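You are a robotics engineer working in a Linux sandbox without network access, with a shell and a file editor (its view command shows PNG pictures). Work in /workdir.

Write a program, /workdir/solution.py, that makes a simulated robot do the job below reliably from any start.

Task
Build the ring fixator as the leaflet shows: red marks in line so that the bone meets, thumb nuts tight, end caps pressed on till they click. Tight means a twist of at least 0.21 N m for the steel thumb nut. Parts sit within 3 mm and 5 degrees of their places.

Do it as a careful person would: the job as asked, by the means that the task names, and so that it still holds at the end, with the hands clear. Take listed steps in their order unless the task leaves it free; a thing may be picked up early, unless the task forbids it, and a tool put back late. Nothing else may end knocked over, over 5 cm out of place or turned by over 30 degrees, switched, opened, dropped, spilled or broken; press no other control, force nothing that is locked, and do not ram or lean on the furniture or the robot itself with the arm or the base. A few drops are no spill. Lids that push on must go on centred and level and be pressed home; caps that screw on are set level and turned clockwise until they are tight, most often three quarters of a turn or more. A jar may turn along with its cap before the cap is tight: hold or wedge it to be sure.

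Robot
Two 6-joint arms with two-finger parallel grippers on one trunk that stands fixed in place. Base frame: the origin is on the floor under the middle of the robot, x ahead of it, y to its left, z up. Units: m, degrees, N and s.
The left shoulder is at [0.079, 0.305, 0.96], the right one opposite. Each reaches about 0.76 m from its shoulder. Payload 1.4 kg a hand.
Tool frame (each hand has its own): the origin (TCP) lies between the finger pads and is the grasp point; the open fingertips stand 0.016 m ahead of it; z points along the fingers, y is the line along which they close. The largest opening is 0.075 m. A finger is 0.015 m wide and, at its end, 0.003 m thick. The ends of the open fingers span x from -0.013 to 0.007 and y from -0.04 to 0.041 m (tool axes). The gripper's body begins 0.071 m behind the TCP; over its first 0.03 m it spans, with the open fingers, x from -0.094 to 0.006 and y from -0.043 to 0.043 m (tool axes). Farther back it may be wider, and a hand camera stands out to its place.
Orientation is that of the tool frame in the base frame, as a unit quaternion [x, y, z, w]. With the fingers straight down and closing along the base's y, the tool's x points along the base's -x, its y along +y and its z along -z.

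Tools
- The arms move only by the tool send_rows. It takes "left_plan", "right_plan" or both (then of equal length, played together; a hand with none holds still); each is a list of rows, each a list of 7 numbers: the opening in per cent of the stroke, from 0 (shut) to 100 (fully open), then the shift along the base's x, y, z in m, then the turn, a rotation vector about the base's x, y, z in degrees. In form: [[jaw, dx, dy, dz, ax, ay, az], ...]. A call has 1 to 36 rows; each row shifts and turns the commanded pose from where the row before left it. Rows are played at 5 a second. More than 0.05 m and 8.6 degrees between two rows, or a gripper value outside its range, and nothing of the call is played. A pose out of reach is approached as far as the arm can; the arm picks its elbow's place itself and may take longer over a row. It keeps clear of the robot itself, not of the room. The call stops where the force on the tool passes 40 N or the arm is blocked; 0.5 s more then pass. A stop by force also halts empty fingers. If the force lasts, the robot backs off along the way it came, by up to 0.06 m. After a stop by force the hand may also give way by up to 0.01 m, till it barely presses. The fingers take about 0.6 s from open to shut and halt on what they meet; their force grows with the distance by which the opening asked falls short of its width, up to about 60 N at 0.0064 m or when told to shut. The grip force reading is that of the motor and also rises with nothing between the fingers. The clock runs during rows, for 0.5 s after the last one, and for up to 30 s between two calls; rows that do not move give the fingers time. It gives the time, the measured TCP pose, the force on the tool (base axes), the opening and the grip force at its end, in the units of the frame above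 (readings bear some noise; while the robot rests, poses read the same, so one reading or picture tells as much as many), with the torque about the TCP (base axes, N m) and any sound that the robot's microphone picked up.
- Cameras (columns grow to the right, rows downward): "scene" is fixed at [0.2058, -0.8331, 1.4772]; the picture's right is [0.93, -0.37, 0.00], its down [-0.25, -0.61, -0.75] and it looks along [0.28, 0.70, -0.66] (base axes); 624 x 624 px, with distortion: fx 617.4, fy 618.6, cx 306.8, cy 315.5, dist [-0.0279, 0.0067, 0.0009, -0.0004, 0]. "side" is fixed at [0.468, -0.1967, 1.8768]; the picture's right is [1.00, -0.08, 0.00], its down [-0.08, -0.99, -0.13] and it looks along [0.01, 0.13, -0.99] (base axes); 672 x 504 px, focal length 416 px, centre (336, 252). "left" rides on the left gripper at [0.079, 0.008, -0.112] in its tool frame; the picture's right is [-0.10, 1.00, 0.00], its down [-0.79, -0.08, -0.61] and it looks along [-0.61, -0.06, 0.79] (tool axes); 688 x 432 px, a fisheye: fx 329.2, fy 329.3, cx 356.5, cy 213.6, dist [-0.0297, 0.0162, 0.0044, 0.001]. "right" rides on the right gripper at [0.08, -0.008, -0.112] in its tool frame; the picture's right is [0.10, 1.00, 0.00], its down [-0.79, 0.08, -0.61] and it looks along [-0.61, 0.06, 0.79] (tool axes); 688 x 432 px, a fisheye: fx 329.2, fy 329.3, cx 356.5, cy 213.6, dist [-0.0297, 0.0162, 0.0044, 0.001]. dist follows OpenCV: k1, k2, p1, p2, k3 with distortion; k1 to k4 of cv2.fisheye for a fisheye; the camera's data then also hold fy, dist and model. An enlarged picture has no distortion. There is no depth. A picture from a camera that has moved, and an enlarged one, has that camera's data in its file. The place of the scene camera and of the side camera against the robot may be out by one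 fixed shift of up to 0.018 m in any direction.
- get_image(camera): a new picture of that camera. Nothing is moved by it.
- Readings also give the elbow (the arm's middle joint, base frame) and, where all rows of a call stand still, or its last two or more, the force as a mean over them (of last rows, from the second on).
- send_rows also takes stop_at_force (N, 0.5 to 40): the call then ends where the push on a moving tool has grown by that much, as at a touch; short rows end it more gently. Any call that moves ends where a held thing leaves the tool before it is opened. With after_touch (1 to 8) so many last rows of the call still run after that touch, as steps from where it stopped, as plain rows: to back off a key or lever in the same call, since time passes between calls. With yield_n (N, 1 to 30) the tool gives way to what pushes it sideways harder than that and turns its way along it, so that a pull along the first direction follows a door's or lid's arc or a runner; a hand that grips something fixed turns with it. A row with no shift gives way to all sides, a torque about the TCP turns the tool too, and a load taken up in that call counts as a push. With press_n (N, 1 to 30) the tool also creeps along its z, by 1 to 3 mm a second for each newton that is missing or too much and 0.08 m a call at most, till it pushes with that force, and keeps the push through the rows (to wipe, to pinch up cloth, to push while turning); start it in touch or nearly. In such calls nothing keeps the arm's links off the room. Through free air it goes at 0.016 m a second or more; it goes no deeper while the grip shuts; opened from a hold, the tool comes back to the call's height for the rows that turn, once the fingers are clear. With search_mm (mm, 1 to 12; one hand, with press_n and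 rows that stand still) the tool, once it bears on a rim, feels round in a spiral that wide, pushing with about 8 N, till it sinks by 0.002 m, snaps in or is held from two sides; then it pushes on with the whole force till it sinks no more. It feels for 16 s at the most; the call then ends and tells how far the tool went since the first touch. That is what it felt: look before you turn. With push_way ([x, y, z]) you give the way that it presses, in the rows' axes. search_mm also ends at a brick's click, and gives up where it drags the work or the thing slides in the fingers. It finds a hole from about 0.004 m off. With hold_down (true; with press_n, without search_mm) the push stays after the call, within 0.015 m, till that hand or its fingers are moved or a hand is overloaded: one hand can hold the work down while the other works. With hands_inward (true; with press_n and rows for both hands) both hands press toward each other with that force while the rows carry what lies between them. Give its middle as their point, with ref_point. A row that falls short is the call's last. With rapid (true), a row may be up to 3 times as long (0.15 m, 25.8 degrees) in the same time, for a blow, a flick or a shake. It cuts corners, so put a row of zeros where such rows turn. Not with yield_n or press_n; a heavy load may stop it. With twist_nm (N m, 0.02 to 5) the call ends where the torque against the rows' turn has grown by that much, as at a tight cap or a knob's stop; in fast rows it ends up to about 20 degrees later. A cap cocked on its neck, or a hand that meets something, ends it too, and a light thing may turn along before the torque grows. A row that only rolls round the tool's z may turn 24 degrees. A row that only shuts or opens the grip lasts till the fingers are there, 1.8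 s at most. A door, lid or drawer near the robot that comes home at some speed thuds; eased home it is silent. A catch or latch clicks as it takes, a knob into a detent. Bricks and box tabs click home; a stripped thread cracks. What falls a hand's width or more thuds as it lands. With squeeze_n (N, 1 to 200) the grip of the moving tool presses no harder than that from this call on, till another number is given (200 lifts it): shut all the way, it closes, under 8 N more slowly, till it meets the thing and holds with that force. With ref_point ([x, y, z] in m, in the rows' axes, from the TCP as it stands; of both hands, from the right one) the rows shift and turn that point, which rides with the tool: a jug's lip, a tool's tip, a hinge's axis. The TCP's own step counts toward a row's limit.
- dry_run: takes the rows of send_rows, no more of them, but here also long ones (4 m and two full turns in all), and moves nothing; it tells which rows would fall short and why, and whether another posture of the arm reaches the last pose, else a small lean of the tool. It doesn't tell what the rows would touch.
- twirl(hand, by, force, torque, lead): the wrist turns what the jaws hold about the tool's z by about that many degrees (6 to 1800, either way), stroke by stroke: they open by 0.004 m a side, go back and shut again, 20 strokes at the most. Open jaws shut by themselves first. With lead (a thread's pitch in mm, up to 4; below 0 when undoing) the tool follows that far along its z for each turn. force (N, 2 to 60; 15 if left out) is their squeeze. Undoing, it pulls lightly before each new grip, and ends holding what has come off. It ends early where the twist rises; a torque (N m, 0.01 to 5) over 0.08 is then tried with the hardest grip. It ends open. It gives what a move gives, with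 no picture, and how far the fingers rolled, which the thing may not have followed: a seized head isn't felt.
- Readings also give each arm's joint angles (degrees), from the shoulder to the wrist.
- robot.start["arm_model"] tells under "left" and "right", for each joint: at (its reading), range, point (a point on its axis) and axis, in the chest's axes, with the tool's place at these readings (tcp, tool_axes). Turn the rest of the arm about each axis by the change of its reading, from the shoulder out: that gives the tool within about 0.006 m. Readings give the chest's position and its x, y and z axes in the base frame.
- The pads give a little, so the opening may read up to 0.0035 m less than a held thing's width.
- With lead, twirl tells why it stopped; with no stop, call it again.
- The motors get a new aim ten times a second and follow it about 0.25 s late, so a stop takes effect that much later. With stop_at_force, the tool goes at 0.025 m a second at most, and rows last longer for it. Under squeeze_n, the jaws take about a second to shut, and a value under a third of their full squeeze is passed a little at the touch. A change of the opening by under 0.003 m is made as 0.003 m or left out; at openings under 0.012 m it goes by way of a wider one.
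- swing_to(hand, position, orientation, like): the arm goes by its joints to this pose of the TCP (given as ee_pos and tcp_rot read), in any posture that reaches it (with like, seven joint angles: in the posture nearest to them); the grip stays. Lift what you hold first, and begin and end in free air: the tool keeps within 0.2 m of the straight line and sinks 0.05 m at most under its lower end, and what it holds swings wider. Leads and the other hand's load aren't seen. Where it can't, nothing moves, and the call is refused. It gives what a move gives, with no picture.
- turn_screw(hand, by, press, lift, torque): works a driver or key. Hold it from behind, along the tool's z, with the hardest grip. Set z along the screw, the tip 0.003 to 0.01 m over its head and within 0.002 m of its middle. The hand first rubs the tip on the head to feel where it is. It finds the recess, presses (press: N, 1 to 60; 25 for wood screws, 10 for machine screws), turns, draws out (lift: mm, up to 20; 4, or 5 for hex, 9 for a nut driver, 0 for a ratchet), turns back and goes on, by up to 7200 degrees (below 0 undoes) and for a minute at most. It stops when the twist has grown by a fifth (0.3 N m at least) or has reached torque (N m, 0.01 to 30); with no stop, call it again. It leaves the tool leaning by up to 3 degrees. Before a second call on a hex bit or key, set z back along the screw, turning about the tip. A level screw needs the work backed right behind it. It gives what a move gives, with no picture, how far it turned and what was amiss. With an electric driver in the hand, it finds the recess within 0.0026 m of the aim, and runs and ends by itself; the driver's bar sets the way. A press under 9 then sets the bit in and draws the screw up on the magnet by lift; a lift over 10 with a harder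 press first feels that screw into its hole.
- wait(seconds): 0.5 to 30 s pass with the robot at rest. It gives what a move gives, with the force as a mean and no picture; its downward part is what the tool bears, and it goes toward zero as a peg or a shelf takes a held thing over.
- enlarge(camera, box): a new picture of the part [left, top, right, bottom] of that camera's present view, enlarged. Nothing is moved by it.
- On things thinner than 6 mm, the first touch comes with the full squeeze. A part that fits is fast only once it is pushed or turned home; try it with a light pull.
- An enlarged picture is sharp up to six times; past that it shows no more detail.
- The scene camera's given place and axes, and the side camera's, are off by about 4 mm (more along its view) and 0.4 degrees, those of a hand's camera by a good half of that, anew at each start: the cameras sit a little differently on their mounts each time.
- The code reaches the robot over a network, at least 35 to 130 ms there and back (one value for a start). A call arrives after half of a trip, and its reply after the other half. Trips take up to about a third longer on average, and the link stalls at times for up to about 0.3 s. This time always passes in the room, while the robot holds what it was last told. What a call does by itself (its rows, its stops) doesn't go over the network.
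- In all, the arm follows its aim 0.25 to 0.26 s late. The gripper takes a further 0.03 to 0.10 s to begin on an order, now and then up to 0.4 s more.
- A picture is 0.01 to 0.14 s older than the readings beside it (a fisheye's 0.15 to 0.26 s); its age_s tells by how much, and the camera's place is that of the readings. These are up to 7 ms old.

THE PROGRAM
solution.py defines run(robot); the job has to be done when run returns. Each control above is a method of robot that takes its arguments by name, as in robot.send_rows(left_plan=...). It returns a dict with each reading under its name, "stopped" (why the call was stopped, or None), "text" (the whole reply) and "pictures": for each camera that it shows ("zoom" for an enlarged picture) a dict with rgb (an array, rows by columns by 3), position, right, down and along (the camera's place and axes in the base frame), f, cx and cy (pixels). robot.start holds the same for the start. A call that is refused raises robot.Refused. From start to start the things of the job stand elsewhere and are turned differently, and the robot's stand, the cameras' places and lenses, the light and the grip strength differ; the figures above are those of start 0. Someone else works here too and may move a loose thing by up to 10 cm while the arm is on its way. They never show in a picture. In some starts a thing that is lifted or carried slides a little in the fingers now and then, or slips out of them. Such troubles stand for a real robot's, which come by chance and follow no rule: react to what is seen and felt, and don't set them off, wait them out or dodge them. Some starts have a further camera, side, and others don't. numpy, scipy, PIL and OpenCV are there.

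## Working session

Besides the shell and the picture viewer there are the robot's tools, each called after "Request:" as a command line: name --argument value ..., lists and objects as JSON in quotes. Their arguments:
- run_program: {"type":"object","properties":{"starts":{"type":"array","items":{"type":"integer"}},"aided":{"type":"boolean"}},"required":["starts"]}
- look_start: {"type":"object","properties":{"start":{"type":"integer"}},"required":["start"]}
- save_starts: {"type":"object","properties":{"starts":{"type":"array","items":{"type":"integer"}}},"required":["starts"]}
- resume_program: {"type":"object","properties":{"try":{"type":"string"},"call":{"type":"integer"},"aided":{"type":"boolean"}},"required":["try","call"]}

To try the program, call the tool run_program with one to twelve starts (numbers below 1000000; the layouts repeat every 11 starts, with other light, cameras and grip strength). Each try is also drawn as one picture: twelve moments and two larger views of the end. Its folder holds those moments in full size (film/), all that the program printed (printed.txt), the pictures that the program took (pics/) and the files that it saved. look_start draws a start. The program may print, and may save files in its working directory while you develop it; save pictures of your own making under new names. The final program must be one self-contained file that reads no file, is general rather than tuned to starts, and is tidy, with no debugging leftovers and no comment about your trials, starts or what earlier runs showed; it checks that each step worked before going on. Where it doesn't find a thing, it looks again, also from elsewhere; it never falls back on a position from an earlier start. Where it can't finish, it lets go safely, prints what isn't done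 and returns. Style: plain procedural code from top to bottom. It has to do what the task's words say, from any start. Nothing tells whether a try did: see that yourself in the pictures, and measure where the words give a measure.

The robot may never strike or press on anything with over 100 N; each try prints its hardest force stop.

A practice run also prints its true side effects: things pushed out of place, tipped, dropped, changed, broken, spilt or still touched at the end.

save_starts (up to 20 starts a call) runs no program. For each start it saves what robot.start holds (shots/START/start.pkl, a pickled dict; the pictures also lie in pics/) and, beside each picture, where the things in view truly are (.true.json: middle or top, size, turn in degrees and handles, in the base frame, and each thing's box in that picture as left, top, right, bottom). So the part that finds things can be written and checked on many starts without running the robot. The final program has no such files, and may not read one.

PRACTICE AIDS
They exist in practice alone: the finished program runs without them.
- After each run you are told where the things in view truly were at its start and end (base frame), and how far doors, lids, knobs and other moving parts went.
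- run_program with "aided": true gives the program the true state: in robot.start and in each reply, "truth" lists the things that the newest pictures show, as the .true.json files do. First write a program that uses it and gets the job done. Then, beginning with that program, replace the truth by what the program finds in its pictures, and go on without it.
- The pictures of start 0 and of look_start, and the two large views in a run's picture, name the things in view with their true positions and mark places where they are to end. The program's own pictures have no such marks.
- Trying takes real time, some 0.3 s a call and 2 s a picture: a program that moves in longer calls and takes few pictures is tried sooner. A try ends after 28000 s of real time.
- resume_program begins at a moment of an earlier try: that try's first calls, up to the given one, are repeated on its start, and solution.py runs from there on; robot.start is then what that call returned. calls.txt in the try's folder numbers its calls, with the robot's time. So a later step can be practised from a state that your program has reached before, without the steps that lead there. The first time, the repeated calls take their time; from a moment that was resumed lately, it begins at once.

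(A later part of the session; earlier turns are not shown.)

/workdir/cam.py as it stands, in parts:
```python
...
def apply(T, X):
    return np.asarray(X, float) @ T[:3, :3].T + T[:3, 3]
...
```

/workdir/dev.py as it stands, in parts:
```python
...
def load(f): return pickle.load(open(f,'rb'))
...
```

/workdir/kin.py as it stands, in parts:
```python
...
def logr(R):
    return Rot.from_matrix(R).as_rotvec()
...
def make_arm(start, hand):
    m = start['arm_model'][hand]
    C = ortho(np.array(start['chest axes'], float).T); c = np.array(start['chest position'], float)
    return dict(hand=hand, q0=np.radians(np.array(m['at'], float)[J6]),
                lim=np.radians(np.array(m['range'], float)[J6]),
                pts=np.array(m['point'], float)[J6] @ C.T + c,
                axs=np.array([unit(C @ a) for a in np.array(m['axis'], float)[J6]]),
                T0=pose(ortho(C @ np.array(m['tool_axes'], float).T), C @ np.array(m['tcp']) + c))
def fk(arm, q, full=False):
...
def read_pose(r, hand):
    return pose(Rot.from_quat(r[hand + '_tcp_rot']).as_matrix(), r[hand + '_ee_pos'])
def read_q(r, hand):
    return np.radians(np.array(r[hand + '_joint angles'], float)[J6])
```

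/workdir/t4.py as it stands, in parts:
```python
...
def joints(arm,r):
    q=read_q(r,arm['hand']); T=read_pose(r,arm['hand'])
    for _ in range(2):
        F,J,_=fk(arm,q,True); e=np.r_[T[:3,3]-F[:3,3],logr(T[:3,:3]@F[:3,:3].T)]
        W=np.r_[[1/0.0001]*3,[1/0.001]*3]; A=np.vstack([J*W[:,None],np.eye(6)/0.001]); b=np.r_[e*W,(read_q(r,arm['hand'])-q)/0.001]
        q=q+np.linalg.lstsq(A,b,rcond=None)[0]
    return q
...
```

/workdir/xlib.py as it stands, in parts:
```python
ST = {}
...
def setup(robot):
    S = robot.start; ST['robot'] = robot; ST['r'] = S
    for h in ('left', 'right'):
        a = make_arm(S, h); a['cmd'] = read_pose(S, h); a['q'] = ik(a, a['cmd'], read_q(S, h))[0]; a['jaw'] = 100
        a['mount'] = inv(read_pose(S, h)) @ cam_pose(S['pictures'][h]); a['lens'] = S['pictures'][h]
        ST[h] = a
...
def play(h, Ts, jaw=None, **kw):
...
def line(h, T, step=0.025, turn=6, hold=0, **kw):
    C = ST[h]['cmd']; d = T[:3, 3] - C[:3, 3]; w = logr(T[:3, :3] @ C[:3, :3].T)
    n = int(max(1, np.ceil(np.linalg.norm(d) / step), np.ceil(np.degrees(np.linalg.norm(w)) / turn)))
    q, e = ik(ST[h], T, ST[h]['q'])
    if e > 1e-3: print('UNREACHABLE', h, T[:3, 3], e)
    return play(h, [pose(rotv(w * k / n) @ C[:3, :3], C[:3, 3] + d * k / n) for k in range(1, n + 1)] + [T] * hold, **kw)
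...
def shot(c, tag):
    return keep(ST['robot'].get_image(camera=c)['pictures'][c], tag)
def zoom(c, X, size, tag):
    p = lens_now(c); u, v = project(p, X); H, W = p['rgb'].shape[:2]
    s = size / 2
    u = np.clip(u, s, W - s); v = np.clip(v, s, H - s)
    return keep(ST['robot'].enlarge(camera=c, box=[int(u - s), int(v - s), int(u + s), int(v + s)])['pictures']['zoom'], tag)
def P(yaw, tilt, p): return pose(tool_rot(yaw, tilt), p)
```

```bash
cd /workdir; cat > t5.py << 'EOF'
exec(open('t4.py').read().split("for D in")[0])
D='runs/005_start3/'; S=load(D+'start.pkl'); log=load(D+'log.pkl'); arm=make_arm(S,'right')
for j in (2,3):
    L=[l for l in log if l[0]==j]; q0=L[-1][1]
    for l in L: print(j,'%5.1f'%np.degrees(l[1]-q0)[j],np.round(np.degrees(joints(arm,l[2])-q0),2),np.round(1000*(np.array(l[2]['right_ee_pos'])-fk(arm,l[1])[:3,3]),1),l[2]['right_force'],l[2].get('right_mean force'))
EOF
python3 t5.py
```

```text
2   0.2 [-0.1  -0.22  0.34 -0.05  0.07  0.17] [ 0.2 -1.   1. ] [0.4, 0.2, 0.6] None
2   0.4 [-0.07 -0.24  0.78 -0.27  0.09  0.2 ] [ 0.1 -0.8  0.1] [0.2, 0.1, 0.3] None
2   0.6 [-0.08 -0.32  1.5  -0.67  0.08  0.2 ] [-0.3 -1.  -1.7] [0.8, -0.5, 0.2] None
2   0.8 [ 0.07 -0.28  1.54 -0.42  0.09  0.  ] [-1.1 -0.4 -1.5] [-2.4, -0.6, -1.0] None
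2   1.0 [ 0.01 -0.31  1.84 -0.67  0.07 -0.02] [-0.3 -0.4 -1.5] [0.7, 0.1, 0.0] None
2   1.2 [ 0.09  0.06  1.33 -0.06  0.08 -0.02] [-0.4  0.2 -1.1] [0.2, 0.2, 1.3] None
2   1.4 [-0.02  0.03  1.82 -0.26  0.04 -0.02] [-0.3 -0.5 -2.2] [-1.4, 0.8, -1.7] None
2   1.6 [ 0.05  0.    1.93 -0.22  0.12  0.02] [-0.4 -0.1 -1.6] [-0.3, 0.5, 0.0] None
2   1.4 [-0.06  0.01  1.48 -0.    0.03 -0.09] [ 0.1 -0.6 -0.5] [0.1, -0.8, -0.4] None
2   1.2 [-0.04  0.06  1.12  0.14  0.04 -0.09] [ 0.1 -0.6 -0.2] [1.2, 0.9, 1.2] None
2   1.0 [0.02 0.1  1.03 0.18 0.06 0.  ] [-0.7 -0.5 -1.1] [0.3, -0.4, -0.9] None
2   0.8 [-0.04 -0.13  1.32 -0.26  0.05  0.03] [-0.5 -0.9 -1.6] [-0.6, -0.7, 0.5] None
2   0.6 [-0.04 -0.09  0.63  0.16 -0.01  0.02] [-0.6 -0.7  0.4] [1.3, 1.2, 0.6] None
2   0.4 [ 0.1  -0.03  0.4   0.26  0.12  0.07] [-1.2 -0.2 -0. ] [-2.3, -1.2, -0.3] None
2   0.2 [-0.16  0.1  -0.1   0.41  0.01  0.01] [ 0.2 -1.4  0.4] [1.2, 0.7, 0.6] None
2   0.0 [ 0.12 -0.04  0.38 -0.28  0.13  0.11] [-0.5  0.4 -1.5] [-1.1, -1.5, -1.1] None
2  -0.2 [ 0.04 -0.06  0.04 -0.07  0.09  0.01] [-0.6 -0.3 -0.8] [-1.5, -0.4, -0.4] None
2  -0.4 [-0.03  0.01 -0.67  0.44  0.    0.04] [-0.6 -0.6  0.9] [1.1, 0.9, 0.5] None
2  -0.6 [ 0.    0.04 -0.67  0.46  0.04  0.  ] [-1.3 -0.9 -0.4] [0.2, 0.3, 0.9] None
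2  -0.8 [ 0.05 -0.27  0.09 -0.51  0.12  0.04] [-1.1 -0.6 -2.3] [0.5, 0.5, 0.7] None
2  -1.0 [ 0.05 -0.25 -0.57 -0.16  0.1   0.05] [-0.9 -0.4 -0.3] [-0.4, -0.1, 0.5] None
2  -1.2 [-0.03 -0.2  -0.89 -0.08  0.07  0.02] [-0.5 -0.9 -0.1] [-0.9, -0.9, -0.8] None
2  -1.4 [ 0.11 -0.15 -1.19  0.01  0.11  0.06] [-1.  0. -0.] [-0.7, -1.7, -0.3] None
2  -1.6 [ 0.09 -0.13 -1.57  0.27  0.11  0.11] [-1.3 -0.3  0.6] [1.2, 0.4, 0.5] None
2  -1.4 [ 0.02 -0.12 -1.36  0.1   0.09  0.03] [-0.5 -0.4  0.6] [0.5, -0.4, -0.4] None
2  -1.2 [ 0.   -0.12 -0.65 -0.38  0.12  0.03] [-0.2 -0.5 -1.7] [0.2, -0.4, 0.1] None
2  -1.0 [ 0.02 -0.13 -0.57 -0.39  0.07  0.1 ] [-0. -0. -1.] [1.0, 0.3, -0.1] None
2  -0.8 [ 0.04 -0.16 -0.08 -0.55  0.07  0.05] [-0.4 -0.1 -2.1] [-0.8, -0.5, -1.1] None
2  -0.6 [ 0.03 -0.18 -0.07 -0.53  0.07  0.05] [ 0.1  0.2 -0.9] [0.1, 0.2, 0.7] None
2  -0.4 [-0.08 -0.12 -0.22 -0.1   0.    0.02] [ 0.1 -0.6  0. ] [-2.3, -0.6, -1.2] None
2  -0.2 [-0.   -0.16  0.21 -0.39  0.07  0.05] [ 0.1 -0.2 -0.6] [0.1, -0.3, 0.2] None
2   0.0 [ 0.03 -0.26  0.76 -0.44  0.14  0.12] [-0.9 -0.7 -1.7] [-1.1, 0.3, -0.8] None
3   0.2 [-0.05 -0.3   0.77 -0.38  0.05 -0.01] [-0.1 -0.7 -1.3] [-0.2, -0.2, 0.1] None
3   0.4 [ 0.02 -0.33  0.73  0.03  0.01 -0.02] [-1.1 -0.6 -1.1] [-1.7, -1.7, -0.5] None
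3   0.6 [-0.01 -0.37  0.71  0.02  0.08  0.01] [-0.1 -0.4 -0.5] [0.6, -0.2, 0.0] None
3   0.8 [-0.1  -0.   -0.15  0.95  0.01  0.04] [ 0.4 -0.7  0.6] [1.8, 1.1, 1.1] None
3   1.0 [ 0.03 -0.05  0.37  0.88  0.04  0.06] [-0.8 -0.3 -1.5] [1.6, 1.6, -0.6] None
3   1.2 [ 0.02 -0.05  0.32  1.21  0.06  0.11] [-1.  -0.6 -1.4] [-0.4, -0.2, -0.6] None
3   1.4 [-0.1  -0.09  0.25  1.47  0.03  0.07] [-0.6 -1.4 -0.8] [-0.3, 0.1, -1.1] None
3   1.6 [-0.   -0.06  0.39  1.33  0.08  0.11] [-0.1 -0.3 -1.4] [0.9, 0.0, -0.4] None
3   1.4 [ 0.01 -0.02  0.32  1.35  0.08  0.11] [-0.7 -0.6 -1.5] [-0.1, -1.4, -0.4] None
3   1.2 [-0.02  0.01 -0.21  1.57  0.06  0.09] [-0.4 -0.6  0.7] [0.2, -0.9, -0.8] None
3   1.0 [ 0.03  0.03 -0.2   1.56  0.06  0.06] [-1.3 -0.7  0.3] [-1.3, -0.1, 0.1] None
3   0.8 [ 0.01 -0.17  0.52  0.57  0.07  0.09] [-0.8 -0.6 -1.3] [0.1, -1.5, 0.2] None
3   0.6 [ 0.03 -0.15  0.41  0.55  0.07  0.04] [-1.1 -0.6 -1. ] [-0.7, -0.9, -0.5] None
3   0.4 [ 0.15 -0.02 -0.11  0.71  0.12  0.08] [-1.1  0.3  0.4] [-0.4, -0.6, 0.3] None
3   0.2 [ 0.11  0.08 -0.35  0.74  0.09  0.06] [-1.1  0.1  0.7] [1.9, 0.0, 0.9] None
3   0.0 [-0.09 -0.1   0.66 -0.42  0.06  0.08] [-0.2 -1.2 -2.4] [-2.3, -0.9, -1.2] None
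3  -0.2 [-0.01 -0.12  0.26 -0.22  0.05  0.06] [-0.7 -0.7 -0.5] [-0.5, -0.3, -0.5] None
3  -0.4 [ 0.14  0.05 -0.16 -0.18  0.14  0.1 ] [-0.7  0.6  0.3] [1.0, 1.0, 0.6] None
3  -0.6 [-0.06  0.19 -0.61  0.04  0.06  0.03] [ 0.1 -0.7  1.2] [1.4, 0.8, 0.4] None
3  -0.8 [-0.02  0.23 -0.19 -0.45  0.08  0.09] [-0.3 -0.6 -1.1] [0.9, 0.3, -0.7] None
3  -1.0 [-0.03  0.07  0.52 -1.44  0.07  0.07] [ 0.2 -0.4 -2.9] [-0.3, 0.2, -0.5] None
3  -1.2 [-0.03  0.08  0.52 -1.44  0.07  0.07] [-0.5 -0.8 -3.2] [1.0, 0.3, -1.1] None
3  -1.4 [-0.03  0.1   0.32 -1.4   0.05  0.07] [-0.7 -0.9 -2.6] [-0.9, -0.6, 0.2] None
3  -1.6 [-0.01 -0.04  0.55 -1.95  0.11  0.05] [-0.3 -0.7 -2.4] [1.2, 0.4, 0.3] None
3  -1.4 [-0.01  0.01  0.52 -1.74  0.13  0.07] [-0.2 -0.6 -2.6] [-0.5, -0.1, -0.8] None
3  -1.2 [-0.02 -0.01  0.53 -1.56  0.05  0.08] [-0.2 -0.5 -2.4] [0.5, 0.4, 0.0] None
3  -1.0 [-0.02 -0.05  0.44 -1.25  0.09  0.07] [-0.3 -0.7 -1.8] [-1.6, -1.4, -0.8] None
3  -0.8 [ 0.   -0.09  0.56 -1.25  0.09  0.08] [-0.1 -0.3 -1.9] [0.8, 0.3, 0.2] None
3  -0.6 [ 0.03 -0.16  0.62 -0.86  0.08  0.12] [-1.1 -0.6 -1.9] [-0.4, -0.8, -0.4] None
3  -0.4 [ 0.01 -0.22  0.8  -0.95  0.08  0.11] [-0.6 -0.4 -2. ] [0.1, 0.1, 0.1] None
3  -0.2 [ 0.06 -0.25  0.83 -0.96  0.09  0.07] [-0.1  0.2 -1.8] [-0.3, 1.1, -0.6] None
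3   0.0 [ 0.06  0.09 -0.08  0.25  0.05  0.1 ] [-0.8 -0.1 -0.5] [1.0, 0.6, 0.2] None
```

```bash
cd /workdir; cat >> kin.py << 'EOF'
def joints(arm, r):
    q0 = read_q(r, arm['hand']); T = read_pose(r, arm['hand'])
    F, J, _ = fk(arm, q0, True); e = np.r_[T[:3, 3] - F[:3, 3], logr(T[:3, :3] @ F[:3, :3].T)]
    W = np.r_[[1e4] * 3, [1e3] * 3]
    return q0 + np.linalg.lstsq(np.vstack([J * W[:, None], np.eye(6) * 1e3]), np.r_[e * W, np.zeros(6)], rcond=None)[0]
EOF
cat > e4.py << 'EOF'
def run(robot):
    setup(robot); h='right'; a=ST[h]
    T0=P(30,35,[0.45,-0.08,0.99]); r=line(h,T0)
    def show(tag,r):
        print('%-8s t%.1f'%(tag,r['clock']),np.round(1000*(np.array(r[h+'_ee_pos'])-a['cmd'][:3,3]),1),np.round(np.degrees(joints(a,r)-a['q']),2),r[h+'_force'])
    def sh(d): T=a['cmd'].copy(); T[:3,3]+=d; return T
    show('arrive',r)
    for i in range(3): show('wait',robot.wait(seconds=0.5))
    for i in range(4): show('zero',play(h,[a['cmd']]))
    for i in range(6): show('0.02',play(h,[sh([0,0,-0.00002])]))
    for i in range(3): show('wait',robot.wait(seconds=0.5))
    for i in range(6): show('0.2',play(h,[sh([0,0,-0.0002])])); show(' wait',robot.wait(seconds=1))
    for i in range(6): show('0.5slow',line(h,sh([0,0,-0.0005]),step=0.00005))
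    for i in range(6): show('1 hold',line(h,sh([0,0,-0.001]),hold=6))
    for i in range(6): show('1 saf',line(h,sh([0,0,-0.001]),stop_at_force=10))
    for i in range(5): show('3 slow',line(h,sh([0,0,-0.003]),step=0.0003))
    for i in range(5): show('5 up',line(h,sh([0,0,0.005]),hold=3))
    rng=np.random.default_rng(0)
    for i in range(8):
        line(h,sh(rng.normal(size=3)*0.004)); q=a['q'].copy()
        Ts=[fk(a,q+np.radians(0.8)*(1-k/12)*(-1)**k*np.array([.6,.6,-1,1,1,1])) for k in range(13) for _ in range(2)]
        show('dither',play(h,Ts))
    for i in range(6):
        show('swing',robot.swing_to(hand=h,position=[float(x) for x in a['cmd'][:3,3]],orientation=[float(x) for x in Rot.from_matrix(a['cmd'][:3,:3]).as_quat()]))
        show(' zero',play(h,[a['cmd']]))
        line(h,sh(rng.normal(size=3)*0.002))
EOF
cat kin.py cam.py xlib.py e4.py > solution.py
```

```text
(no output)
```

Request:
run_program --starts '[3]'

```text
start 3: the program ran to its end; ended at 150 s after 91 calls; force stops 0; side effects: none; picture: runs/006_start3/film.png
truly, at the start (base frame, m): fixator base middle [0.533, 0.0, 0.826], turned -90.0 degrees; blue fixator ring middle [0.601, 0.207, 0.788], turned -17.0 degrees; gold fixator ring middle [0.578, -0.231, 0.786], turned -172.0 degrees; long spacer middle [0.418, 0.349, 0.775], turned -75.0 degrees; short spacer middle [0.404, 0.402, 0.768], turned -75.0 degrees; steel collar middle [0.463, -0.381, 0.752], turned -84.0 degrees; long spacer middle [0.471, 0.363, 0.775], turned -75.0 degrees; short spacer middle [0.457, 0.416, 0.768], turned -75.0 degrees; steel collar middle [0.518, -0.375, 0.752], turned -84.0 degrees; long spacer middle [0.524, 0.378, 0.775], turned -75.0 degrees; short spacer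 middle [0.51, 0.431, 0.768], turned -75.0 degrees; steel collar middle [0.573, -0.37, 0.752], turned -84.0 degrees; steel thumb nut middle [0.468, -0.43, 0.755], turned -84.0 degrees; end cap middle [0.473, -0.48, 0.756], turned -84.0 degrees; steel thumb nut middle [0.523, -0.425, 0.755], turned -84.0 degrees; end cap middle [0.528, -0.475, 0.756], turned -84.0 degrees
truly, at the end (base frame, m): fixator base middle [0.533, 0.0, 0.826], turned -90.0 degrees; blue fixator ring middle [0.601, 0.207, 0.788], turned -17.0 degrees; gold fixator ring middle [0.578, -0.231, 0.786], turned -172.0 degrees; long spacer middle [0.418, 0.349, 0.775], turned -75.0 degrees; short spacer middle [0.404, 0.402, 0.768], turned -75.0 degrees; steel collar middle [0.463, -0.381, 0.752], turned -84.0 degrees; long spacer middle [0.471, 0.363, 0.775], turned -75.0 degrees; short spacer middle [0.457, 0.416, 0.768], turned -75.0 degrees; steel collar middle [0.518, -0.375, 0.752], turned -84.0 degrees; long spacer middle [0.524, 0.378, 0.775], turned -75.0 degrees; short spacer middle [0.51, 0.431, 0.768], turned -75.0 degrees; steel collar middle [0.573, -0.37, 0.752], turned -84.0 degrees; steel thumb nut middle [0.468, -0.43, 0.755], turned -84.0 degrees; end cap middle [0.473, -0.48, 0.756], turned -84.0 degrees; steel thumb nut middle [0.523, -0.425, 0.755], turned -84.0 degrees; end cap middle [0.528, -0.475, 0.756], turned -84.0 degrees
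.94  1.17 -0.11  0.02] [0.0, -0.5, 0.4]
3 slow   t72.1 [0.1 0.1 4.3] [-0.08  0.11 -1.21  1.29 -0.21  0.08] [1.1, -0.8, 0.1]
3 slow   t74.8 [0.5 0.3 3.7] [-0.07  0.09 -0.99  0.95 -0.18  0.06] [0.4, -0.2, -0.3]
3 slow   t77.6 [-0.1 -0.5  2.7] [-0.13  0.   -0.71  0.89 -0.21  0.  ] [0.3, -0.1, 0.0]
5 up     t79.0 [ 0.  -0.6  0.4] [-0.14  0.11 -0.34  0.46 -0.21 -0.  ] [-0.3, -0.8, -0.7]
5 up     t80.3 [0.5 0.  0.2] [-0.11  0.24 -0.44  0.38 -0.21  0.01] [0.4, -0.2, 0.0]
5 up     t81.7 [-0.7 -1.  -1.5] [-0.14  0.26 -0.24  0.57 -0.21  0.01] [0.3, -0.1, -0.2]
5 up     t83.0 [-0.3 -0.1 -0.8] [-0.06  0.34 -0.45  0.58 -0.18  0.04] [0.1, -0.3, 0.4]
5 up     t84.4 [-0.3  0.  -0.9] [-0.05  0.38 -0.49  0.62 -0.18  0.05] [-0.3, -0.6, 0.1]
dither   t90.9 [-0.  -0.6  0.5] [-0.11  0.02 -0.17  0.26 -0.14 -0.07] [0.4, -1.5, 0.3]
dither   t97.5 [-0.3 -0.1  1.2] [ 0.03  0.01 -0.33  0.43  0.13  0.21] [-0.5, 1.0, 0.4]
dither   t104.0 [-0.4  0.1  0. ] [ 0.02  0.1  -0.22  0.32 -0.02  0.12] [-0.1, 0.9, -0.7]
dither   t110.5 [-0.5 -0.6  0.1] [-0.09 -0.16  0.19 -0.02 -0.19 -0.15] [0.3, -1.2, -0.6]
dither   t117.0 [-0.2  0.6  0.3] [ 0.06  0.18 -0.38  0.38 -0.    0.09] [0.5, 0.6, 0.4]
dither   t123.5 [-0.1 -0.5 -0.1] [-0.13  0.07 -0.14  0.25 -0.22  0.  ] [0.2, 0.3, 0.2]
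dither   t130.0 [-1.2 -0.1  0.8] [ 0.    0.04 -0.37  0.67 -0.13  0.09] [-0.8, 0.2, 0.2]
dither   t136.6 [-1.2 -0.7  0.3] [-0.06 -0.06 -0.12  0.47 -0.14 -0.04] [0.0, -0.2, -0.6]
swing    t137.3 [-0.9 -0.3  0.4] [-0.02  0.01 -0.21  0.44 -0.14 -0.1 ] [-0.4, 0.0, -0.2]
 zero    t138.1 [-0.9 -0.3  0.4] [-0.02  0.01 -0.21  0.44 -0.14 -0.1 ] [-0.8, -0.9, -0.6]
swing    t139.7 [-1.7 -0.3  0.2] [ 0.04 -0.1  -0.06  0.46 -0.08  0.04] [0.1, -0.5, 0.2]
 zero    t140.5 [-1.7 -0.2  0.2] [ 0.05 -0.09 -0.06  0.46 -0.08  0.05] [1.4, -0.2, 0.0]
swing    t142.0 [ 0.3  0.3 -0.1] [-0.02  0.35 -0.54  0.5  -0.11  0.01] [1.4, -0.3, 0.0]
 zero    t142.8 [ 0.3  0.3 -0.1] [-0.02  0.35 -0.54  0.5  -0.11  0.01] [0.4, 0.1, -0.5]
swing    t144.3 [ 0.4  0.3 -1.3] [-0.06  0.53 -0.57  0.54 -0.17 -0.03] [1.0, 0.2, 0.6]
 zero    t145.0 [ 0.4  0.3 -1.4] [-0.06  0.54 -0.56  0.53 -0.17 -0.03] [0.1, 0.2, -0.2]
swing    t146.5 [-0.4 -0.1 -1.2] [-0.04  0.27 -0.23  0.36 -0.14 -0.02] [0.2, -1.0, -0.1]
 zero    t147.3 [-0.4 -0.1 -1.2] [-0.04  0.27 -0.23  0.36 -0.14 -0.02] [-1.4, -0.1, -0.5]
swing    t148.8 [ 0.  -0.1 -2.6] [-0.08  0.48 -0.23  0.29 -0.2  -0.11] [-0.4, -0.1, -0.3]
 zero    t149.6 [ 0.  -0.1 -2.6] [-0.08  0.48 -0.23  0.29 -0.2  -0.11] [-0.8, -0.1, -0.3]
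```

```bash
cd /workdir; D=$(ls -d runs/* | tail -1); cat $D/printed.txt
```

```text
arrive   t4.6 [ 1.1 -0.8  1.2] [-0.23  0.47 -1.04  0.95 -0.22 -0.1 ] [-1.5, -1.8, -0.6]
wait     t5.6 [ 1.2 -0.8  1.5] [-0.27  0.45 -1.06  0.95 -0.33 -0.15] [-0.4, -0.3, -1.0]
wait     t6.7 [ 1.2 -0.8  1.5] [-0.27  0.45 -1.06  0.95 -0.33 -0.15] [-1.2, 0.2, -0.9]
wait     t7.7 [ 1.2 -0.8  1.5] [-0.27  0.45 -1.06  0.95 -0.33 -0.15] [-0.7, -0.6, 0.0]
zero     t8.5 [ 1.2 -0.7  1.6] [-0.26  0.45 -1.07  0.95 -0.33 -0.14] [-0.5, -2.1, 0.2]
zero     t9.2 [ 1.2 -0.7  1.6] [-0.26  0.45 -1.07  0.95 -0.33 -0.14] [-0.6, 0.4, 0.0]
zero     t10.0 [ 1.2 -0.7  1.6] [-0.26  0.45 -1.07  0.95 -0.33 -0.14] [-0.8, -0.4, 0.1]
zero     t10.8 [ 1.2 -0.7  1.6] [-0.26  0.45 -1.07  0.95 -0.33 -0.14] [0.0, -0.3, 0.0]
0.02     t11.5 [ 1.2 -0.6  1.6] [-0.25  0.45 -1.08  0.95 -0.33 -0.14] [-0.2, -0.8, -0.7]
0.02     t12.2 [ 1.2 -0.6  1.6] [-0.25  0.45 -1.08  0.95 -0.33 -0.14] [-0.8, -0.6, -0.5]
0.02     t13.0 [ 1.3 -0.6  1.7] [-0.25  0.46 -1.1   0.95 -0.33 -0.14] [-0.9, 0.0, -0.4]
0.02     t13.8 [ 1.3 -0.6  1.7] [-0.25  0.46 -1.1   0.95 -0.33 -0.14] [-0.9, -0.2, 0.2]
0.02     t14.5 [ 1.3 -0.6  1.8] [-0.25  0.46 -1.11  0.96 -0.33 -0.14] [-0.7, 0.0, 0.3]
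0.02     t15.3 [ 1.3 -0.6  1.8] [-0.23  0.46 -1.12  0.97 -0.27 -0.13] [-1.1, -0.8, -0.2]
wait     t16.3 [ 1.3 -0.5  1.8] [-0.22  0.46 -1.12  0.96 -0.27 -0.13] [-0.6, 0.5, -0.5]
wait     t17.4 [ 1.3 -0.5  1.8] [-0.22  0.46 -1.12  0.96 -0.27 -0.13] [-1.0, -0.7, -0.6]
wait     t18.4 [ 1.3 -0.5  1.8] [-0.22  0.46 -1.12  0.96 -0.27 -0.13] [-0.8, 0.0, -0.3]
0.2      t19.2 [ 1.9 -1.3  2.1] [-0.37  0.44 -1.15  0.95 -0.33 -0.14] [1.5, 0.7, 0.5]
 wait    t20.7 [ 1.5 -0.6  1.8] [-0.27  0.49 -1.17  0.99 -0.33 -0.15] [-1.0, -0.1, -0.3]
0.2      t21.5 [ 1.5 -0.6  2. ] [-0.27  0.49 -1.21  1.03 -0.33 -0.15] [0.3, -0.5, -0.1]
 wait    t23.0 [ 1.5 -0.6  2. ] [-0.27  0.49 -1.21  1.03 -0.33 -0.15] [0.2, 0.1, 0.3]
0.2      t23.8 [ 1.5 -0.6  1.6] [-0.27  0.5  -1.15  0.97 -0.33 -0.15] [0.2, 0.8, 0.2]
 wait    t25.3 [ 1.5 -0.7  1.6] [-0.28  0.5  -1.14  0.97 -0.33 -0.15] [-0.1, 0.1, -0.6]
0.2      t26.1 [ 1.5 -0.7  1.7] [-0.28  0.51 -1.18  1.01 -0.33 -0.15] [0.4, 0.3, 0.9]
 wait    t27.6 [ 1.5 -0.7  1.7] [-0.28  0.48 -1.14  0.98 -0.33 -0.15] [-0.4, -0.6, 0.6]
0.2      t28.4 [ 1.5 -0.7  1.9] [-0.28  0.48 -1.19  1.03 -0.33 -0.15] [-0.8, 0.6, 0.2]
 wait    t29.9 [ 1.5 -0.7  1.8] [-0.28  0.49 -1.18  1.02 -0.33 -0.15] [1.2, 0.1, 0.3]
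0.2      t30.7 [ 1.  -0.1  1.3] [-0.16  0.48 -1.06  0.92 -0.25 -0.05] [0.2, 0.0, -0.6]
 wait    t32.2 [ 1.  -0.2  1.3] [-0.17  0.48 -1.06  0.93 -0.25 -0.06] [-0.4, 0.3, 0.2]
0.5slow  t34.8 [ 1.  -0.2  1.8] [-0.17  0.48 -1.17  1.04 -0.25 -0.06] [-0.2, 0.3, 0.0]
0.5slow  t37.3 [ 1.  -0.2  2.3] [-0.17  0.47 -1.28  1.15 -0.25 -0.06] [0.1, -0.2, -0.3]
0.5slow  t39.9 [ 1.  -0.2  2.8] [-0.17  0.47 -1.39  1.27 -0.25 -0.06] [0.1, 0.2, 0.2]
0.5slow  t42.5 [ 1.  -0.1  3.3] [-0.16  0.48 -1.51  1.37 -0.25 -0.05] [-0.9, -0.2, -0.3]
0.5slow  t45.0 [ 1.  -0.1  3.8] [-0.16  0.47 -1.62  1.49 -0.25 -0.05] [-0.3, 0.0, -0.6]
0.5slow  t47.6 [ 1.  -0.1  4.3] [-0.16  0.47 -1.73  1.6  -0.25 -0.05] [-0.1, -0.2, -0.4]
1 hold   t49.5 [ 0.6 -0.2  3.1] [-0.13  0.47 -1.51  1.5  -0.21 -0.04] [0.0, 0.4, 0.0]
1 hold   t51.5 [ 0.4 -0.4  3. ] [-0.14  0.46 -1.48  1.54 -0.21 -0.04] [0.5, -0.2, -0.3]
1 hold   t53.4 [0.7 0.1 4.1] [-0.1   0.44 -1.65  1.56 -0.18 -0.04] [-0.6, 0.1, 0.2]
1 hold   t55.4 [ 0.9 -0.5  3. ] [-0.17  0.43 -1.4   1.35 -0.18 -0.08] [1.1, 0.2, 1.0]
1 hold   t57.3 [ 1.  -0.4  3.1] [-0.17  0.42 -1.4   1.31 -0.18 -0.08] [0.5, 0.1, 0.3]
1 hold   t59.3 [ 0.2 -0.3  2. ] [-0.12  0.41 -1.2   1.3  -0.21 -0.03] [0.0, -0.8, 0.7]
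1 saf    t60.0 [ 0.2 -0.4  1.9] [-0.13  0.41 -1.16  1.27 -0.21 -0.04] [0.1, -0.4, 1.3]
1 saf    t60.8 [ 0.2 -0.4  2.9] [-0.13  0.39 -1.38  1.49 -0.21 -0.04] [-0.6, 0.3, -0.1]
1 saf    t61.6 [ 0.  -0.8  2.8] [-0.16  0.34 -1.3   1.5  -0.21 -0.05] [0.8, 0.0, 0.0]
1 saf    t62.3 [-0.1 -0.4  2.2] [-0.1   0.37 -1.21  1.39 -0.19 -0.03] [0.0, 1.3, 0.5]
1 saf    t63.1 [ 0.  -0.9  3.4] [-0.17  0.32 -1.42  1.64 -0.21 -0.05] [0.6, 0.1, -0.3]
1 saf    t63.8 [ 0.5 -0.3  3.5] [-0.14  0.32 -1.36  1.38 -0.23 -0.05] [1.8, 1.0, 0.7]
3 slow   t66.6 [0.3 0.  4.3] [-0.09  0.26 -1.45  1.51 -0.21 -0.03] [-0.5, -1.0, -0.4]
3 slow   t69.3 [-0.4 -0.4  2. ] [-0.06  0.22 -0.94  1.17 -0.11  0.02] [0.0, -0.5, 0.4]
3 slow   t72.1 [0.1 0.1 4.3] [-0.08  0.11 -1.21  1.29 -0.21  0.08] [1.1, -0.8, 0.1]
3 slow   t74.8 [0.5 0.3 3.7] [-0.07  0.09 -0.99  0.95 -0.18  0.06] [0.4, -0.2, -0.3]
3 slow   t77.6 [-0.1 -0.5  2.7] [-0.13  0.   -0.71  0.89 -0.21  0.  ] [0.3, -0.1, 0.0]
5 up     t79.0 [ 0.  -0.6  0.4] [-0.14  0.11 -0.34  0.46 -0.21 -0.  ] [-0.3, -0.8, -0.7]
5 up     t80.3 [0.5 0.  0.2] [-0.11  0.24 -0.44  0.38 -0.21  0.01] [0.4, -0.2, 0.0]
5 up     t81.7 [-0.7 -1.  -1.5] [-0.14  0.26 -0.24  0.57 -0.21  0.01] [0.3, -0.1, -0.2]
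5 up     t83.0 [-0.3 -0.1 -0.8] [-0.06  0.34 -0.45  0.58 -0.18  0.04] [0.1, -0.3, 0.4]
5 up     t84.4 [-0.3  0.  -0.9] [-0.05  0.38 -0.49  0.62 -0.18  0.05] [-0.3, -0.6, 0.1]
dither   t90.9 [-0.  -0.6  0.5] [-0.11  0.02 -0.17  0.26 -0.14 -0.07] [0.4, -1.5, 0.3]
dither   t97.5 [-0.3 -0.1  1.2] [ 0.03  0.01 -0.33  0.43  0.13  0.21] [-0.5, 1.0, 0.4]
dither   t104.0 [-0.4  0.1  0. ] [ 0.02  0.1  -0.22  0.32 -0.02  0.12] [-0.1, 0.9, -0.7]
dither   t110.5 [-0.5 -0.6  0.1] [-0.09 -0.16  0.19 -0.02 -0.19 -0.15] [0.3, -1.2, -0.6]
dither   t117.0 [-0.2  0.6  0.3] [ 0.06  0.18 -0.38  0.38 -0.    0.09] [0.5, 0.6, 0.4]
dither   t123.5 [-0.1 -0.5 -0.1] [-0.13  0.07 -0.14  0.25 -0.22  0.  ] [0.2, 0.3, 0.2]
dither   t130.0 [-1.2 -0.1  0.8] [ 0.    0.04 -0.37  0.67 -0.13  0.09] [-0.8, 0.2, 0.2]
dither   t136.6 [-1.2 -0.7  0.3] [-0.06 -0.06 -0.12  0.47 -0.14 -0.04] [0.0, -0.2, -0.6]
swing    t137.3 [-0.9 -0.3  0.4] [-0.02  0.01 -0.21  0.44 -0.14 -0.1 ] [-0.4, 0.0, -0.2]
 zero    t138.1 [-0.9 -0.3  0.4] [-0.02  0.01 -0.21  0.44 -0.14 -0.1 ] [-0.8, -0.9, -0.6]
swing    t139.7 [-1.7 -0.3  0.2] [ 0.04 -0.1  -0.06  0.46 -0.08  0.04] [0.1, -0.5, 0.2]
 zero    t140.5 [-1.7 -0.2  0.2] [ 0.05 -0.09 -0.06  0.46 -0.08  0.05] [1.4, -0.2, 0.0]
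swing    t142.0 [ 0.3  0.3 -0.1] [-0.02  0.35 -0.54  0.5  -0.11  0.01] [1.4, -0.3, 0.0]
 zero    t142.8 [ 0.3  0.3 -0.1] [-0.02  0.35 -0.54  0.5  -0.11  0.01] [0.4, 0.1, -0.5]
swing    t144.3 [ 0.4  0.3 -1.3] [-0.06  0.53 -0.57  0.54 -0.17 -0.03] [1.0, 0.2, 0.6]
 zero    t145.0 [ 0.4  0.3 -1.4] [-0.06  0.54 -0.56  0.53 -0.17 -0.03] [0.1, 0.2, -0.2]
swing    t146.5 [-0.4 -0.1 -1.2] [-0.04  0.27 -0.23  0.36 -0.14 -0.02] [0.2, -1.0, -0.1]
 zero    t147.3 [-0.4 -0.1 -1.2] [-0.04  0.27 -0.23  0.36 -0.14 -0.02] [-1.4, -0.1, -0.5]
swing    t148.8 [ 0.  -0.1 -2.6] [-0.08  0.48 -0.23  0.29 -0.2  -0.11] [-0.4, -0.1, -0.3]
 zero    t149.6 [ 0.  -0.1 -2.6] [-0.08  0.48 -0.23  0.29 -0.2  -0.11] [-0.8, -0.1, -0.3]
```

```bash
cd /workdir; cat > e5.py << 'EOF'
def run(robot):
    setup(robot); R,L='right','left'
    line(R,P(0,20,[0.35,-0.3,0.98])); line(L,P(0,10,[0.33,0.25,0.93]))
    for h in (L,R):
        line(h,P(0,5,[0.36,0.36 if h==L else -0.3,0.95]))
        for j in (100,70,40,20,0):
            play(h,[ST[h]['cmd']]*5,jaw=j); print(h,j,ST['r'][h+'_opening'],ST['r'][h+'_grip_force'])
            X=apply(read_pose(ST['r'],h),[0,0,-0.005])
            zoom(h,X,250,'f_%s_%d'%(h,j))
            if j in (20,100): shot(h,'w_%s_%d'%(h,j))
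        play(h,[ST[h]['cmd']]*5,jaw=100)
    line(L,P(0,30,[0.42,0.17,0.98]))
    line(R,P(85,55,[0.42,-0.10,1.04]))
    def v(tag,d=[-0.02,0,-0.1],s=260):
        zoom(R,apply(read_pose(ST['r'],L),d),s,tag)
    v('side'); v('side_tip',[0,0,-0.01],116)
    line(L,P(-60,30,[0.42,0.12,0.98])); v('obl')
    line(L,P(-90,55,[0.42,0.08,1.02])); v('front'); 
    line(L,P(-90,5,[0.38,0.12,0.96])); v('back'); 
    play(L,[ST[L]['cmd']]*5,jaw=30); v('back30'); v('back30_tip',[0,0,-0.01],116)
    pickle.dump({k:v for k,v in robot.start.items()},open('start.pkl','wb'))
EOF
cat kin.py cam.py xlib.py e5.py > solution.py
```

```text
(no output)
```

Request:
run_program --starts '[3,4,7,8,10,2]'

```text
start 3: the program ran to its end; ended at 50 s after 43 calls; force stops 0; side effects: none; picture: runs/007_start3/film.png
truly, at the start (base frame, m): fixator base middle [0.533, 0.0, 0.826], turned -90.0 degrees; blue fixator ring middle [0.601, 0.207, 0.788], turned -17.0 degrees; gold fixator ring middle [0.578, -0.231, 0.786], turned -172.0 degrees; long spacer middle [0.418, 0.349, 0.775], turned -75.0 degrees; short spacer middle [0.404, 0.402, 0.768], turned -75.0 degrees; steel collar middle [0.463, -0.381, 0.752], turned -84.0 degrees; long spacer middle [0.471, 0.363, 0.775], turned -75.0 degrees; short spacer middle [0.457, 0.416, 0.768], turned -75.0 degrees; steel collar middle [0.518, -0.375, 0.752], turned -84.0 degrees; long spacer middle [0.524, 0.378, 0.775], turned -75.0 degrees; short spacer middle [0.51, 0.431, 0.768], turned -75.0 degrees; steel collar middle [0.573, -0.37, 0.752], turned -84.0 degrees; steel thumb nut middle [0.468, -0.43, 0.755], turned -84.0 degrees; end cap middle [0.473, -0.48, 0.756], turned -84.0 degrees; steel thumb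 nut middle [0.523, -0.425, 0.755], turned -84.0 degrees; end cap middle [0.528, -0.475, 0.756], turned -84.0 degrees
truly, at the end (base frame, m): fixator base middle [0.533, 0.0, 0.826], turned -90.0 degrees; blue fixator ring middle [0.601, 0.207, 0.788], turned -17.0 degrees; gold fixator ring middle [0.578, -0.231, 0.786], turned -172.0 degrees; long spacer middle [0.418, 0.349, 0.775], turned -75.0 degrees; short spacer middle [0.404, 0.402, 0.768], turned -75.0 degrees; steel collar middle [0.463, -0.381, 0.752], turned -84.0 degrees; long spacer middle [0.471, 0.363, 0.775], turned -75.0 degrees; short spacer middle [0.457, 0.416, 0.768], turned -75.0 degrees; steel collar middle [0.518, -0.375, 0.752], turned -84.0 degrees; long spacer middle [0.524, 0.378, 0.775], turned -75.0 degrees; short spacer middle [0.51, 0.431, 0.768], turned -75.0 degrees; steel collar middle [0.573, -0.37, 0.752], turned -84.0 degrees; steel thumb nut middle [0.468, -0.43, 0.755], turned -84.0 degrees; end cap middle [0.473, -0.48, 0.756], turned -84.0 degrees; steel thumb nut middle [0.523, -0.425, 0.755], turned -84.0 degrees; end cap middle [0.528, -0.475, 0.756], turned -84.0 degrees
left 100 0.075 0.0
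left 70 0.0529 0.0
left 40 0.03 0.1
left 20 0.0151 0.0
left 0 0.0 40.6
right 100 0.075 0.0
right 70 0.0529 0.1
right 40 0.03 0.0
right 20 0.0151 0.2
right 0 0.0 41.0

start 4: the program ran to its end; ended at 48 s after 43 calls; force stops 0; side effects: none; picture: runs/007_start4/film.png
truly, at the start (base frame, m): fixator base middle [0.533, 0.0, 0.826], turned -90.0 degrees; blue fixator ring middle [0.657, 0.206, 0.788], turned -5.0 degrees; gold fixator ring middle [0.652, -0.21, 0.786], turned -166.0 degrees; long spacer middle [0.37, 0.297, 0.775], turned -111.0 degrees; short spacer middle [0.389, 0.348, 0.768], turned -111.0 degrees; steel collar middle [0.405, -0.37, 0.752], turned -86.0 degrees; long spacer middle [0.421, 0.277, 0.775], turned -111.0 degrees; short spacer middle [0.441, 0.328, 0.768], turned -111.0 degrees; steel collar middle [0.459, -0.367, 0.752], turned -86.0 degrees; long spacer middle [0.473, 0.257, 0.775], turned -111.0 degrees; short spacer middle [0.492, 0.309, 0.768], turned -111.0 degrees; steel collar middle [0.514, -0.363, 0.752], turned -86.0 degrees; steel thumb nut middle [0.408, -0.42, 0.755], turned -86.0 degrees; end cap middle [0.411, -0.47, 0.756], turned -86.0 degrees; steel thumb nut middle [0.463, -0.416, 0.755], turned -86.0 degrees; end cap middle [0.466, -0.466, 0.756], turned -86.0 degrees
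truly, at the end (base frame, m): fixator base middle [0.533, 0.0, 0.826], turned -90.0 degrees; blue fixator ring middle [0.657, 0.206, 0.788], turned -5.0 degrees; gold fixator ring middle [0.652, -0.21, 0.786], turned -166.0 degrees; long spacer middle [0.37, 0.297, 0.775], turned -111.0 degrees; short spacer middle [0.389, 0.348, 0.768], turned -111.0 degrees; steel collar middle [0.405, -0.37, 0.752], turned -86.0 degrees; long spacer middle [0.421, 0.277, 0.775], turned -111.0 degrees; short spacer middle [0.441, 0.328, 0.768], turned -111.0 degrees; steel collar middle [0.459, -0.367, 0.752], turned -86.0 degrees; long spacer middle [0.473, 0.257, 0.775], turned -111.0 degrees; short spacer middle [0.492, 0.309, 0.768], turned -111.0 degrees; steel collar middle [0.514, -0.363, 0.752], turned -86.0 degrees; steel thumb nut middle [0.408, -0.42, 0.755], turned -86.0 degrees; end cap middle [0.411, -0.47, 0.756], turned -86.0 degrees; steel thumb nut middle [0.463, -0.416, 0.755], turned -86.0 degrees; end cap middle [0.466, -0.466, 0.756], turned -86.0 degrees
left 100 0.0751 0.1
left 70 0.0529 0.0
left 40 0.0301 0.1
left 20 0.0149 0.1
left 0 0.0 39.3
right 100 0.0751 0.0
right 70 0.0529 0.1
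right 40 0.0301 0.0
right 20 0.0149 0.1
right 0 0.0 39.3

start 7: the program ran to its end; ended at 52 s after 43 calls; force stops 0; side effects: none; picture: runs/007_start7/film.png
truly, at the start (base frame, m): fixator base middle [0.483, -0.05, 0.826], turned -90.0 degrees; blue fixator ring middle [0.531, 0.146, 0.788], turned -6.0 degrees; gold fixator ring middle [0.464, -0.254, 0.786], turned -178.0 degrees; long spacer middle [0.471, 0.331, 0.775], turned -98.0 degrees; short spacer middle [0.478, 0.386, 0.768], turned -98.0 degrees; steel collar middle [0.501, -0.403, 0.752], turned -81.0 degrees; long spacer middle [0.525, 0.324, 0.775], turned -98.0 degrees; short spacer middle [0.533, 0.378, 0.768], turned -98.0 degrees; steel collar middle [0.555, -0.394, 0.752], turned -81.0 degrees; long spacer middle [0.58, 0.316, 0.775], turned -98.0 degrees; short spacer middle [0.587, 0.371, 0.768], turned -98.0 degrees; steel collar middle [0.61, -0.386, 0.752], turned -81.0 degrees; steel thumb nut middle [0.509, -0.452, 0.755], turned -81.0 degrees; end cap middle [0.517, -0.502, 0.756], turned -81.0 degrees; steel thumb nut middle [0.563, -0.444, 0.755], turned -81.0 degrees; end cap middle [0.571, -0.493, 0.756], turned -81.0 degrees
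truly, at the end (base frame, m): fixator base middle [0.483, -0.05, 0.826], turned -90.0 degrees; blue fixator ring middle [0.531, 0.146, 0.788], turned -6.0 degrees; gold fixator ring middle [0.464, -0.254, 0.786], turned -178.0 degrees; long spacer middle [0.471, 0.331, 0.775], turned -98.0 degrees; short spacer middle [0.478, 0.386, 0.768], turned -98.0 degrees; steel collar middle [0.501, -0.403, 0.752], turned -81.0 degrees; long spacer middle [0.525, 0.324, 0.775], turned -98.0 degrees; short spacer middle [0.533, 0.378, 0.768], turned -98.0 degrees; steel collar middle [0.555, -0.394, 0.752], turned -81.0 degrees; long spacer middle [0.58, 0.316, 0.775], turned -98.0 degrees; short spacer middle [0.587, 0.371, 0.768], turned -98.0 degrees; steel collar middle [0.61, -0.386, 0.752], turned -81.0 degrees; steel thumb nut middle [0.509, -0.452, 0.755], turned -81.0 degrees; end cap middle [0.517, -0.502, 0.756], turned -81.0 degrees; steel thumb nut middle [0.563, -0.444, 0.755], turned -81.0 degrees; end cap middle [0.571, -0.493, 0.756], turned -81.0 degrees
left 100 0.075 0.0
left 70 0.053 0.0
left 40 0.0301 0.0
left 20 0.015 0.0
left 0 0.0 39.0
right 100 0.075 0.1
right 70 0.053 0.0
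right 40 0.0301 0.1
right 20 0.015 0.1
right 0 0.0 38.4

start 8: the program ran to its end; ended at 54 s after 43 calls; force stops 0; side effects: none; picture: runs/007_start8/film.png
truly, at the start (base frame, m): fixator base middle [0.533, 0.1, 0.826], turned -90.0 degrees; blue fixator ring middle [0.548, 0.3, 0.788], turned -35.0 degrees; gold fixator ring middle [0.593, -0.094, 0.786], turned -165.0 degrees; long spacer middle [0.507, 0.459, 0.775], turned -94.0 degrees; short spacer middle [0.511, 0.513, 0.768], turned -94.0 degrees; steel collar middle [0.463, -0.239, 0.752], turned -111.0 degrees; long spacer middle [0.562, 0.454, 0.775], turned -94.0 degrees; short spacer middle [0.566, 0.509, 0.768], turned -94.0 degrees; steel collar middle [0.514, -0.259, 0.752], turned -111.0 degrees; long spacer middle [0.617, 0.45, 0.775], turned -94.0 degrees; short spacer middle [0.621, 0.505, 0.768], turned -94.0 degrees; steel collar middle [0.566, -0.279, 0.752], turned -111.0 degrees; steel thumb nut middle [0.445, -0.286, 0.755], turned -111.0 degrees; end cap middle [0.427, -0.333, 0.756], turned -111.0 degrees; steel thumb nut middle [0.496, -0.306, 0.755], turned -111.0 degrees; end cap middle [0.478, -0.352, 0.756], turned -111.0 degrees
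truly, at the end (base frame, m): fixator base middle [0.533, 0.1, 0.826], turned -90.0 degrees; blue fixator ring middle [0.548, 0.3, 0.788], turned -35.0 degrees; gold fixator ring middle [0.593, -0.094, 0.786], turned -165.0 degrees; long spacer middle [0.507, 0.459, 0.775], turned -94.0 degrees; short spacer middle [0.511, 0.513, 0.768], turned -94.0 degrees; steel collar middle [0.463, -0.239, 0.752], turned -111.0 degrees; long spacer middle [0.562, 0.454, 0.775], turned -94.0 degrees; short spacer middle [0.566, 0.509, 0.768], turned -94.0 degrees; steel collar middle [0.514, -0.259, 0.752], turned -111.0 degrees; long spacer middle [0.617, 0.45, 0.775], turned -94.0 degrees; short spacer middle [0.621, 0.505, 0.768], turned -94.0 degrees; steel collar middle [0.566, -0.279, 0.752], turned -111.0 degrees; steel thumb nut middle [0.445, -0.286, 0.755], turned -111.0 degrees; end cap middle [0.427, -0.333, 0.756], turned -111.0 degrees; steel thumb nut middle [0.496, -0.306, 0.755], turned -111.0 degrees; end cap middle [0.478, -0.352, 0.756], turned -111.0 degrees
left 100 0.075 0.0
left 70 0.0529 0.1
left 40 0.03 0.1
left 20 0.015 0.0
left 0 0.0 45.3
right 100 0.075 0.0
right 70 0.0529 0.0
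right 40 0.03 0.0
right 20 0.015 0.0
right 0 0.0 44.3

start 10: the program ran to its end; ended at 51 s after 43 calls; force stops 0; side effects: none; picture: runs/007_start10/film.png
truly, at the start (base frame, m): fixator base middle [0.533, 0.2, 0.826], turned -90.0 degrees; blue fixator ring middle [0.445, 0.397, 0.788], turned -70.0 degrees; gold fixator ring middle [0.522, 0.012, 0.786], turned -169.0 degrees; long spacer middle [0.424, 0.578, 0.775], turned -85.0 degrees; short spacer middle [0.419, 0.633, 0.768], turned -85.0 degrees; steel collar middle [0.46, -0.151, 0.752], turned -83.0 degrees; long spacer middle [0.478, 0.583, 0.775], turned -85.0 degrees; short spacer middle [0.474, 0.638, 0.768], turned -85.0 degrees; steel collar middle [0.515, -0.145, 0.752], turned -83.0 degrees; long spacer middle [0.533, 0.588, 0.775], turned -85.0 degrees; short spacer middle [0.529, 0.643, 0.768], turned -85.0 degrees; steel collar middle [0.569, -0.138, 0.752], turned -83.0 degrees; steel thumb nut middle [0.466, -0.201, 0.755], turned -83.0 degrees; end cap middle [0.472, -0.251, 0.756], turned -83.0 degrees; steel thumb nut middle [0.521, -0.194, 0.755], turned -83.0 degrees; end cap middle [0.527, -0.244, 0.756], turned -83.0 degrees
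truly, at the end (base frame, m): fixator base middle [0.533, 0.2, 0.826], turned -90.0 degrees; blue fixator ring middle [0.445, 0.397, 0.788], turned -70.0 degrees; gold fixator ring middle [0.522, 0.012, 0.786], turned -169.0 degrees; long spacer middle [0.424, 0.578, 0.775], turned -85.0 degrees; short spacer middle [0.419, 0.633, 0.768], turned -85.0 degrees; steel collar middle [0.46, -0.151, 0.752], turned -83.0 degrees; long spacer middle [0.478, 0.583, 0.775], turned -85.0 degrees; short spacer middle [0.474, 0.638, 0.768], turned -85.0 degrees; steel collar middle [0.515, -0.145, 0.752], turned -83.0 degrees; long spacer middle [0.533, 0.588, 0.775], turned -85.0 degrees; short spacer middle [0.529, 0.643, 0.768], turned -85.0 degrees; steel collar middle [0.569, -0.138, 0.752], turned -83.0 degrees; steel thumb nut middle [0.466, -0.201, 0.755], turned -83.0 degrees; end cap middle [0.472, -0.251, 0.756], turned -83.0 degrees; steel thumb nut middle [0.521, -0.194, 0.755], turned -83.0 degrees; end cap middle [0.527, -0.244, 0.756], turned -83.0 degrees
left 100 0.0751 0.0
left 70 0.0529 0.2
left 40 0.03 0.1
left 20 0.0151 0.1
left 0 0.0 46.5
right 100 0.0751 0.0
right 70 0.0529 0.1
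right 40 0.03 0.0
right 20 0.0151 0.1
right 0 0.0 46.4

start 2: the program ran to its end; ended at 54 s after 43 calls; force stops 0; side effects: none; picture: runs/007_start2/film.png
truly, at the start (base frame, m): fixator base middle [0.578, -0.054, 0.826], turned -90.0 degrees; blue fixator ring middle [0.62, 0.159, 0.788], turned -11.0 degrees; gold fixator ring middle [0.487, -0.275, 0.786], turned -178.0 degrees; long spacer middle [0.495, 0.304, 0.775], turned -56.0 degrees; short spacer middle [0.464, 0.35, 0.768], turned -56.0 degrees; steel collar middle [0.509, -0.398, 0.752], turned -95.0 degrees; long spacer middle [0.541, 0.335, 0.775], turned -56.0 degrees; short spacer middle [0.51, 0.38, 0.768], turned -56.0 degrees; steel collar middle [0.564, -0.402, 0.752], turned -95.0 degrees; long spacer middle [0.586, 0.366, 0.775], turned -56.0 degrees; short spacer middle [0.556, 0.411, 0.768], turned -56.0 degrees; steel collar middle [0.619, -0.407, 0.752], turned -95.0 degrees; steel thumb nut middle [0.505, -0.448, 0.755], turned -95.0 degrees; end cap middle [0.501, -0.498, 0.756], turned -95.0 degrees; steel thumb nut middle [0.56, -0.452, 0.755], turned -95.0 degrees; end cap middle [0.556, -0.502, 0.756], turned -95.0 degrees
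truly, at the end (base frame, m): fixator base middle [0.578, -0.054, 0.826], turned -90.0 degrees; blue fixator ring middle [0.62, 0.159, 0.788], turned -11.0 degrees; gold fixator ring middle [0.487, -0.275, 0.786], turned -178.0 degrees; long spacer middle [0.495, 0.304, 0.775], turned -56.0 degrees; short spacer middle [0.464, 0.35, 0.768], turned -56.0 degrees; steel collar middle [0.509, -0.398, 0.752], turned -95.0 degrees; long spacer middle [0.541, 0.335, 0.775], turned -56.0 degrees; short spacer middle [0.51, 0.38, 0.768], turned -56.0 degrees; steel collar middle [0.564, -0.402, 0.752], turned -95.0 degrees; long spacer middle [0.586, 0.366, 0.775], turned -56.0 degrees; short spacer middle [0.556, 0.411, 0.768], turned -56.0 degrees; steel collar middle [0.619, -0.407, 0.752], turned -95.0 degrees; steel thumb nut middle [0.505, -0.448, 0.755], turned -95.0 degrees; end cap middle [0.501, -0.498, 0.756], turned -95.0 degrees; steel thumb nut middle [0.56, -0.452, 0.755], turned -95.0 degrees; end cap middle [0.556, -0.502, 0.756], turned -95.0 degrees
left 100 0.075 0.1
left 70 0.053 0.1
left 40 0.03 0.1
left 20 0.015 0.2
left 0 0.0 45.2
right 100 0.075 0.0
right 70 0.053 0.2
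right 40 0.03 0.0
right 20 0.015 0.0
right 0 0.0 45.0
```

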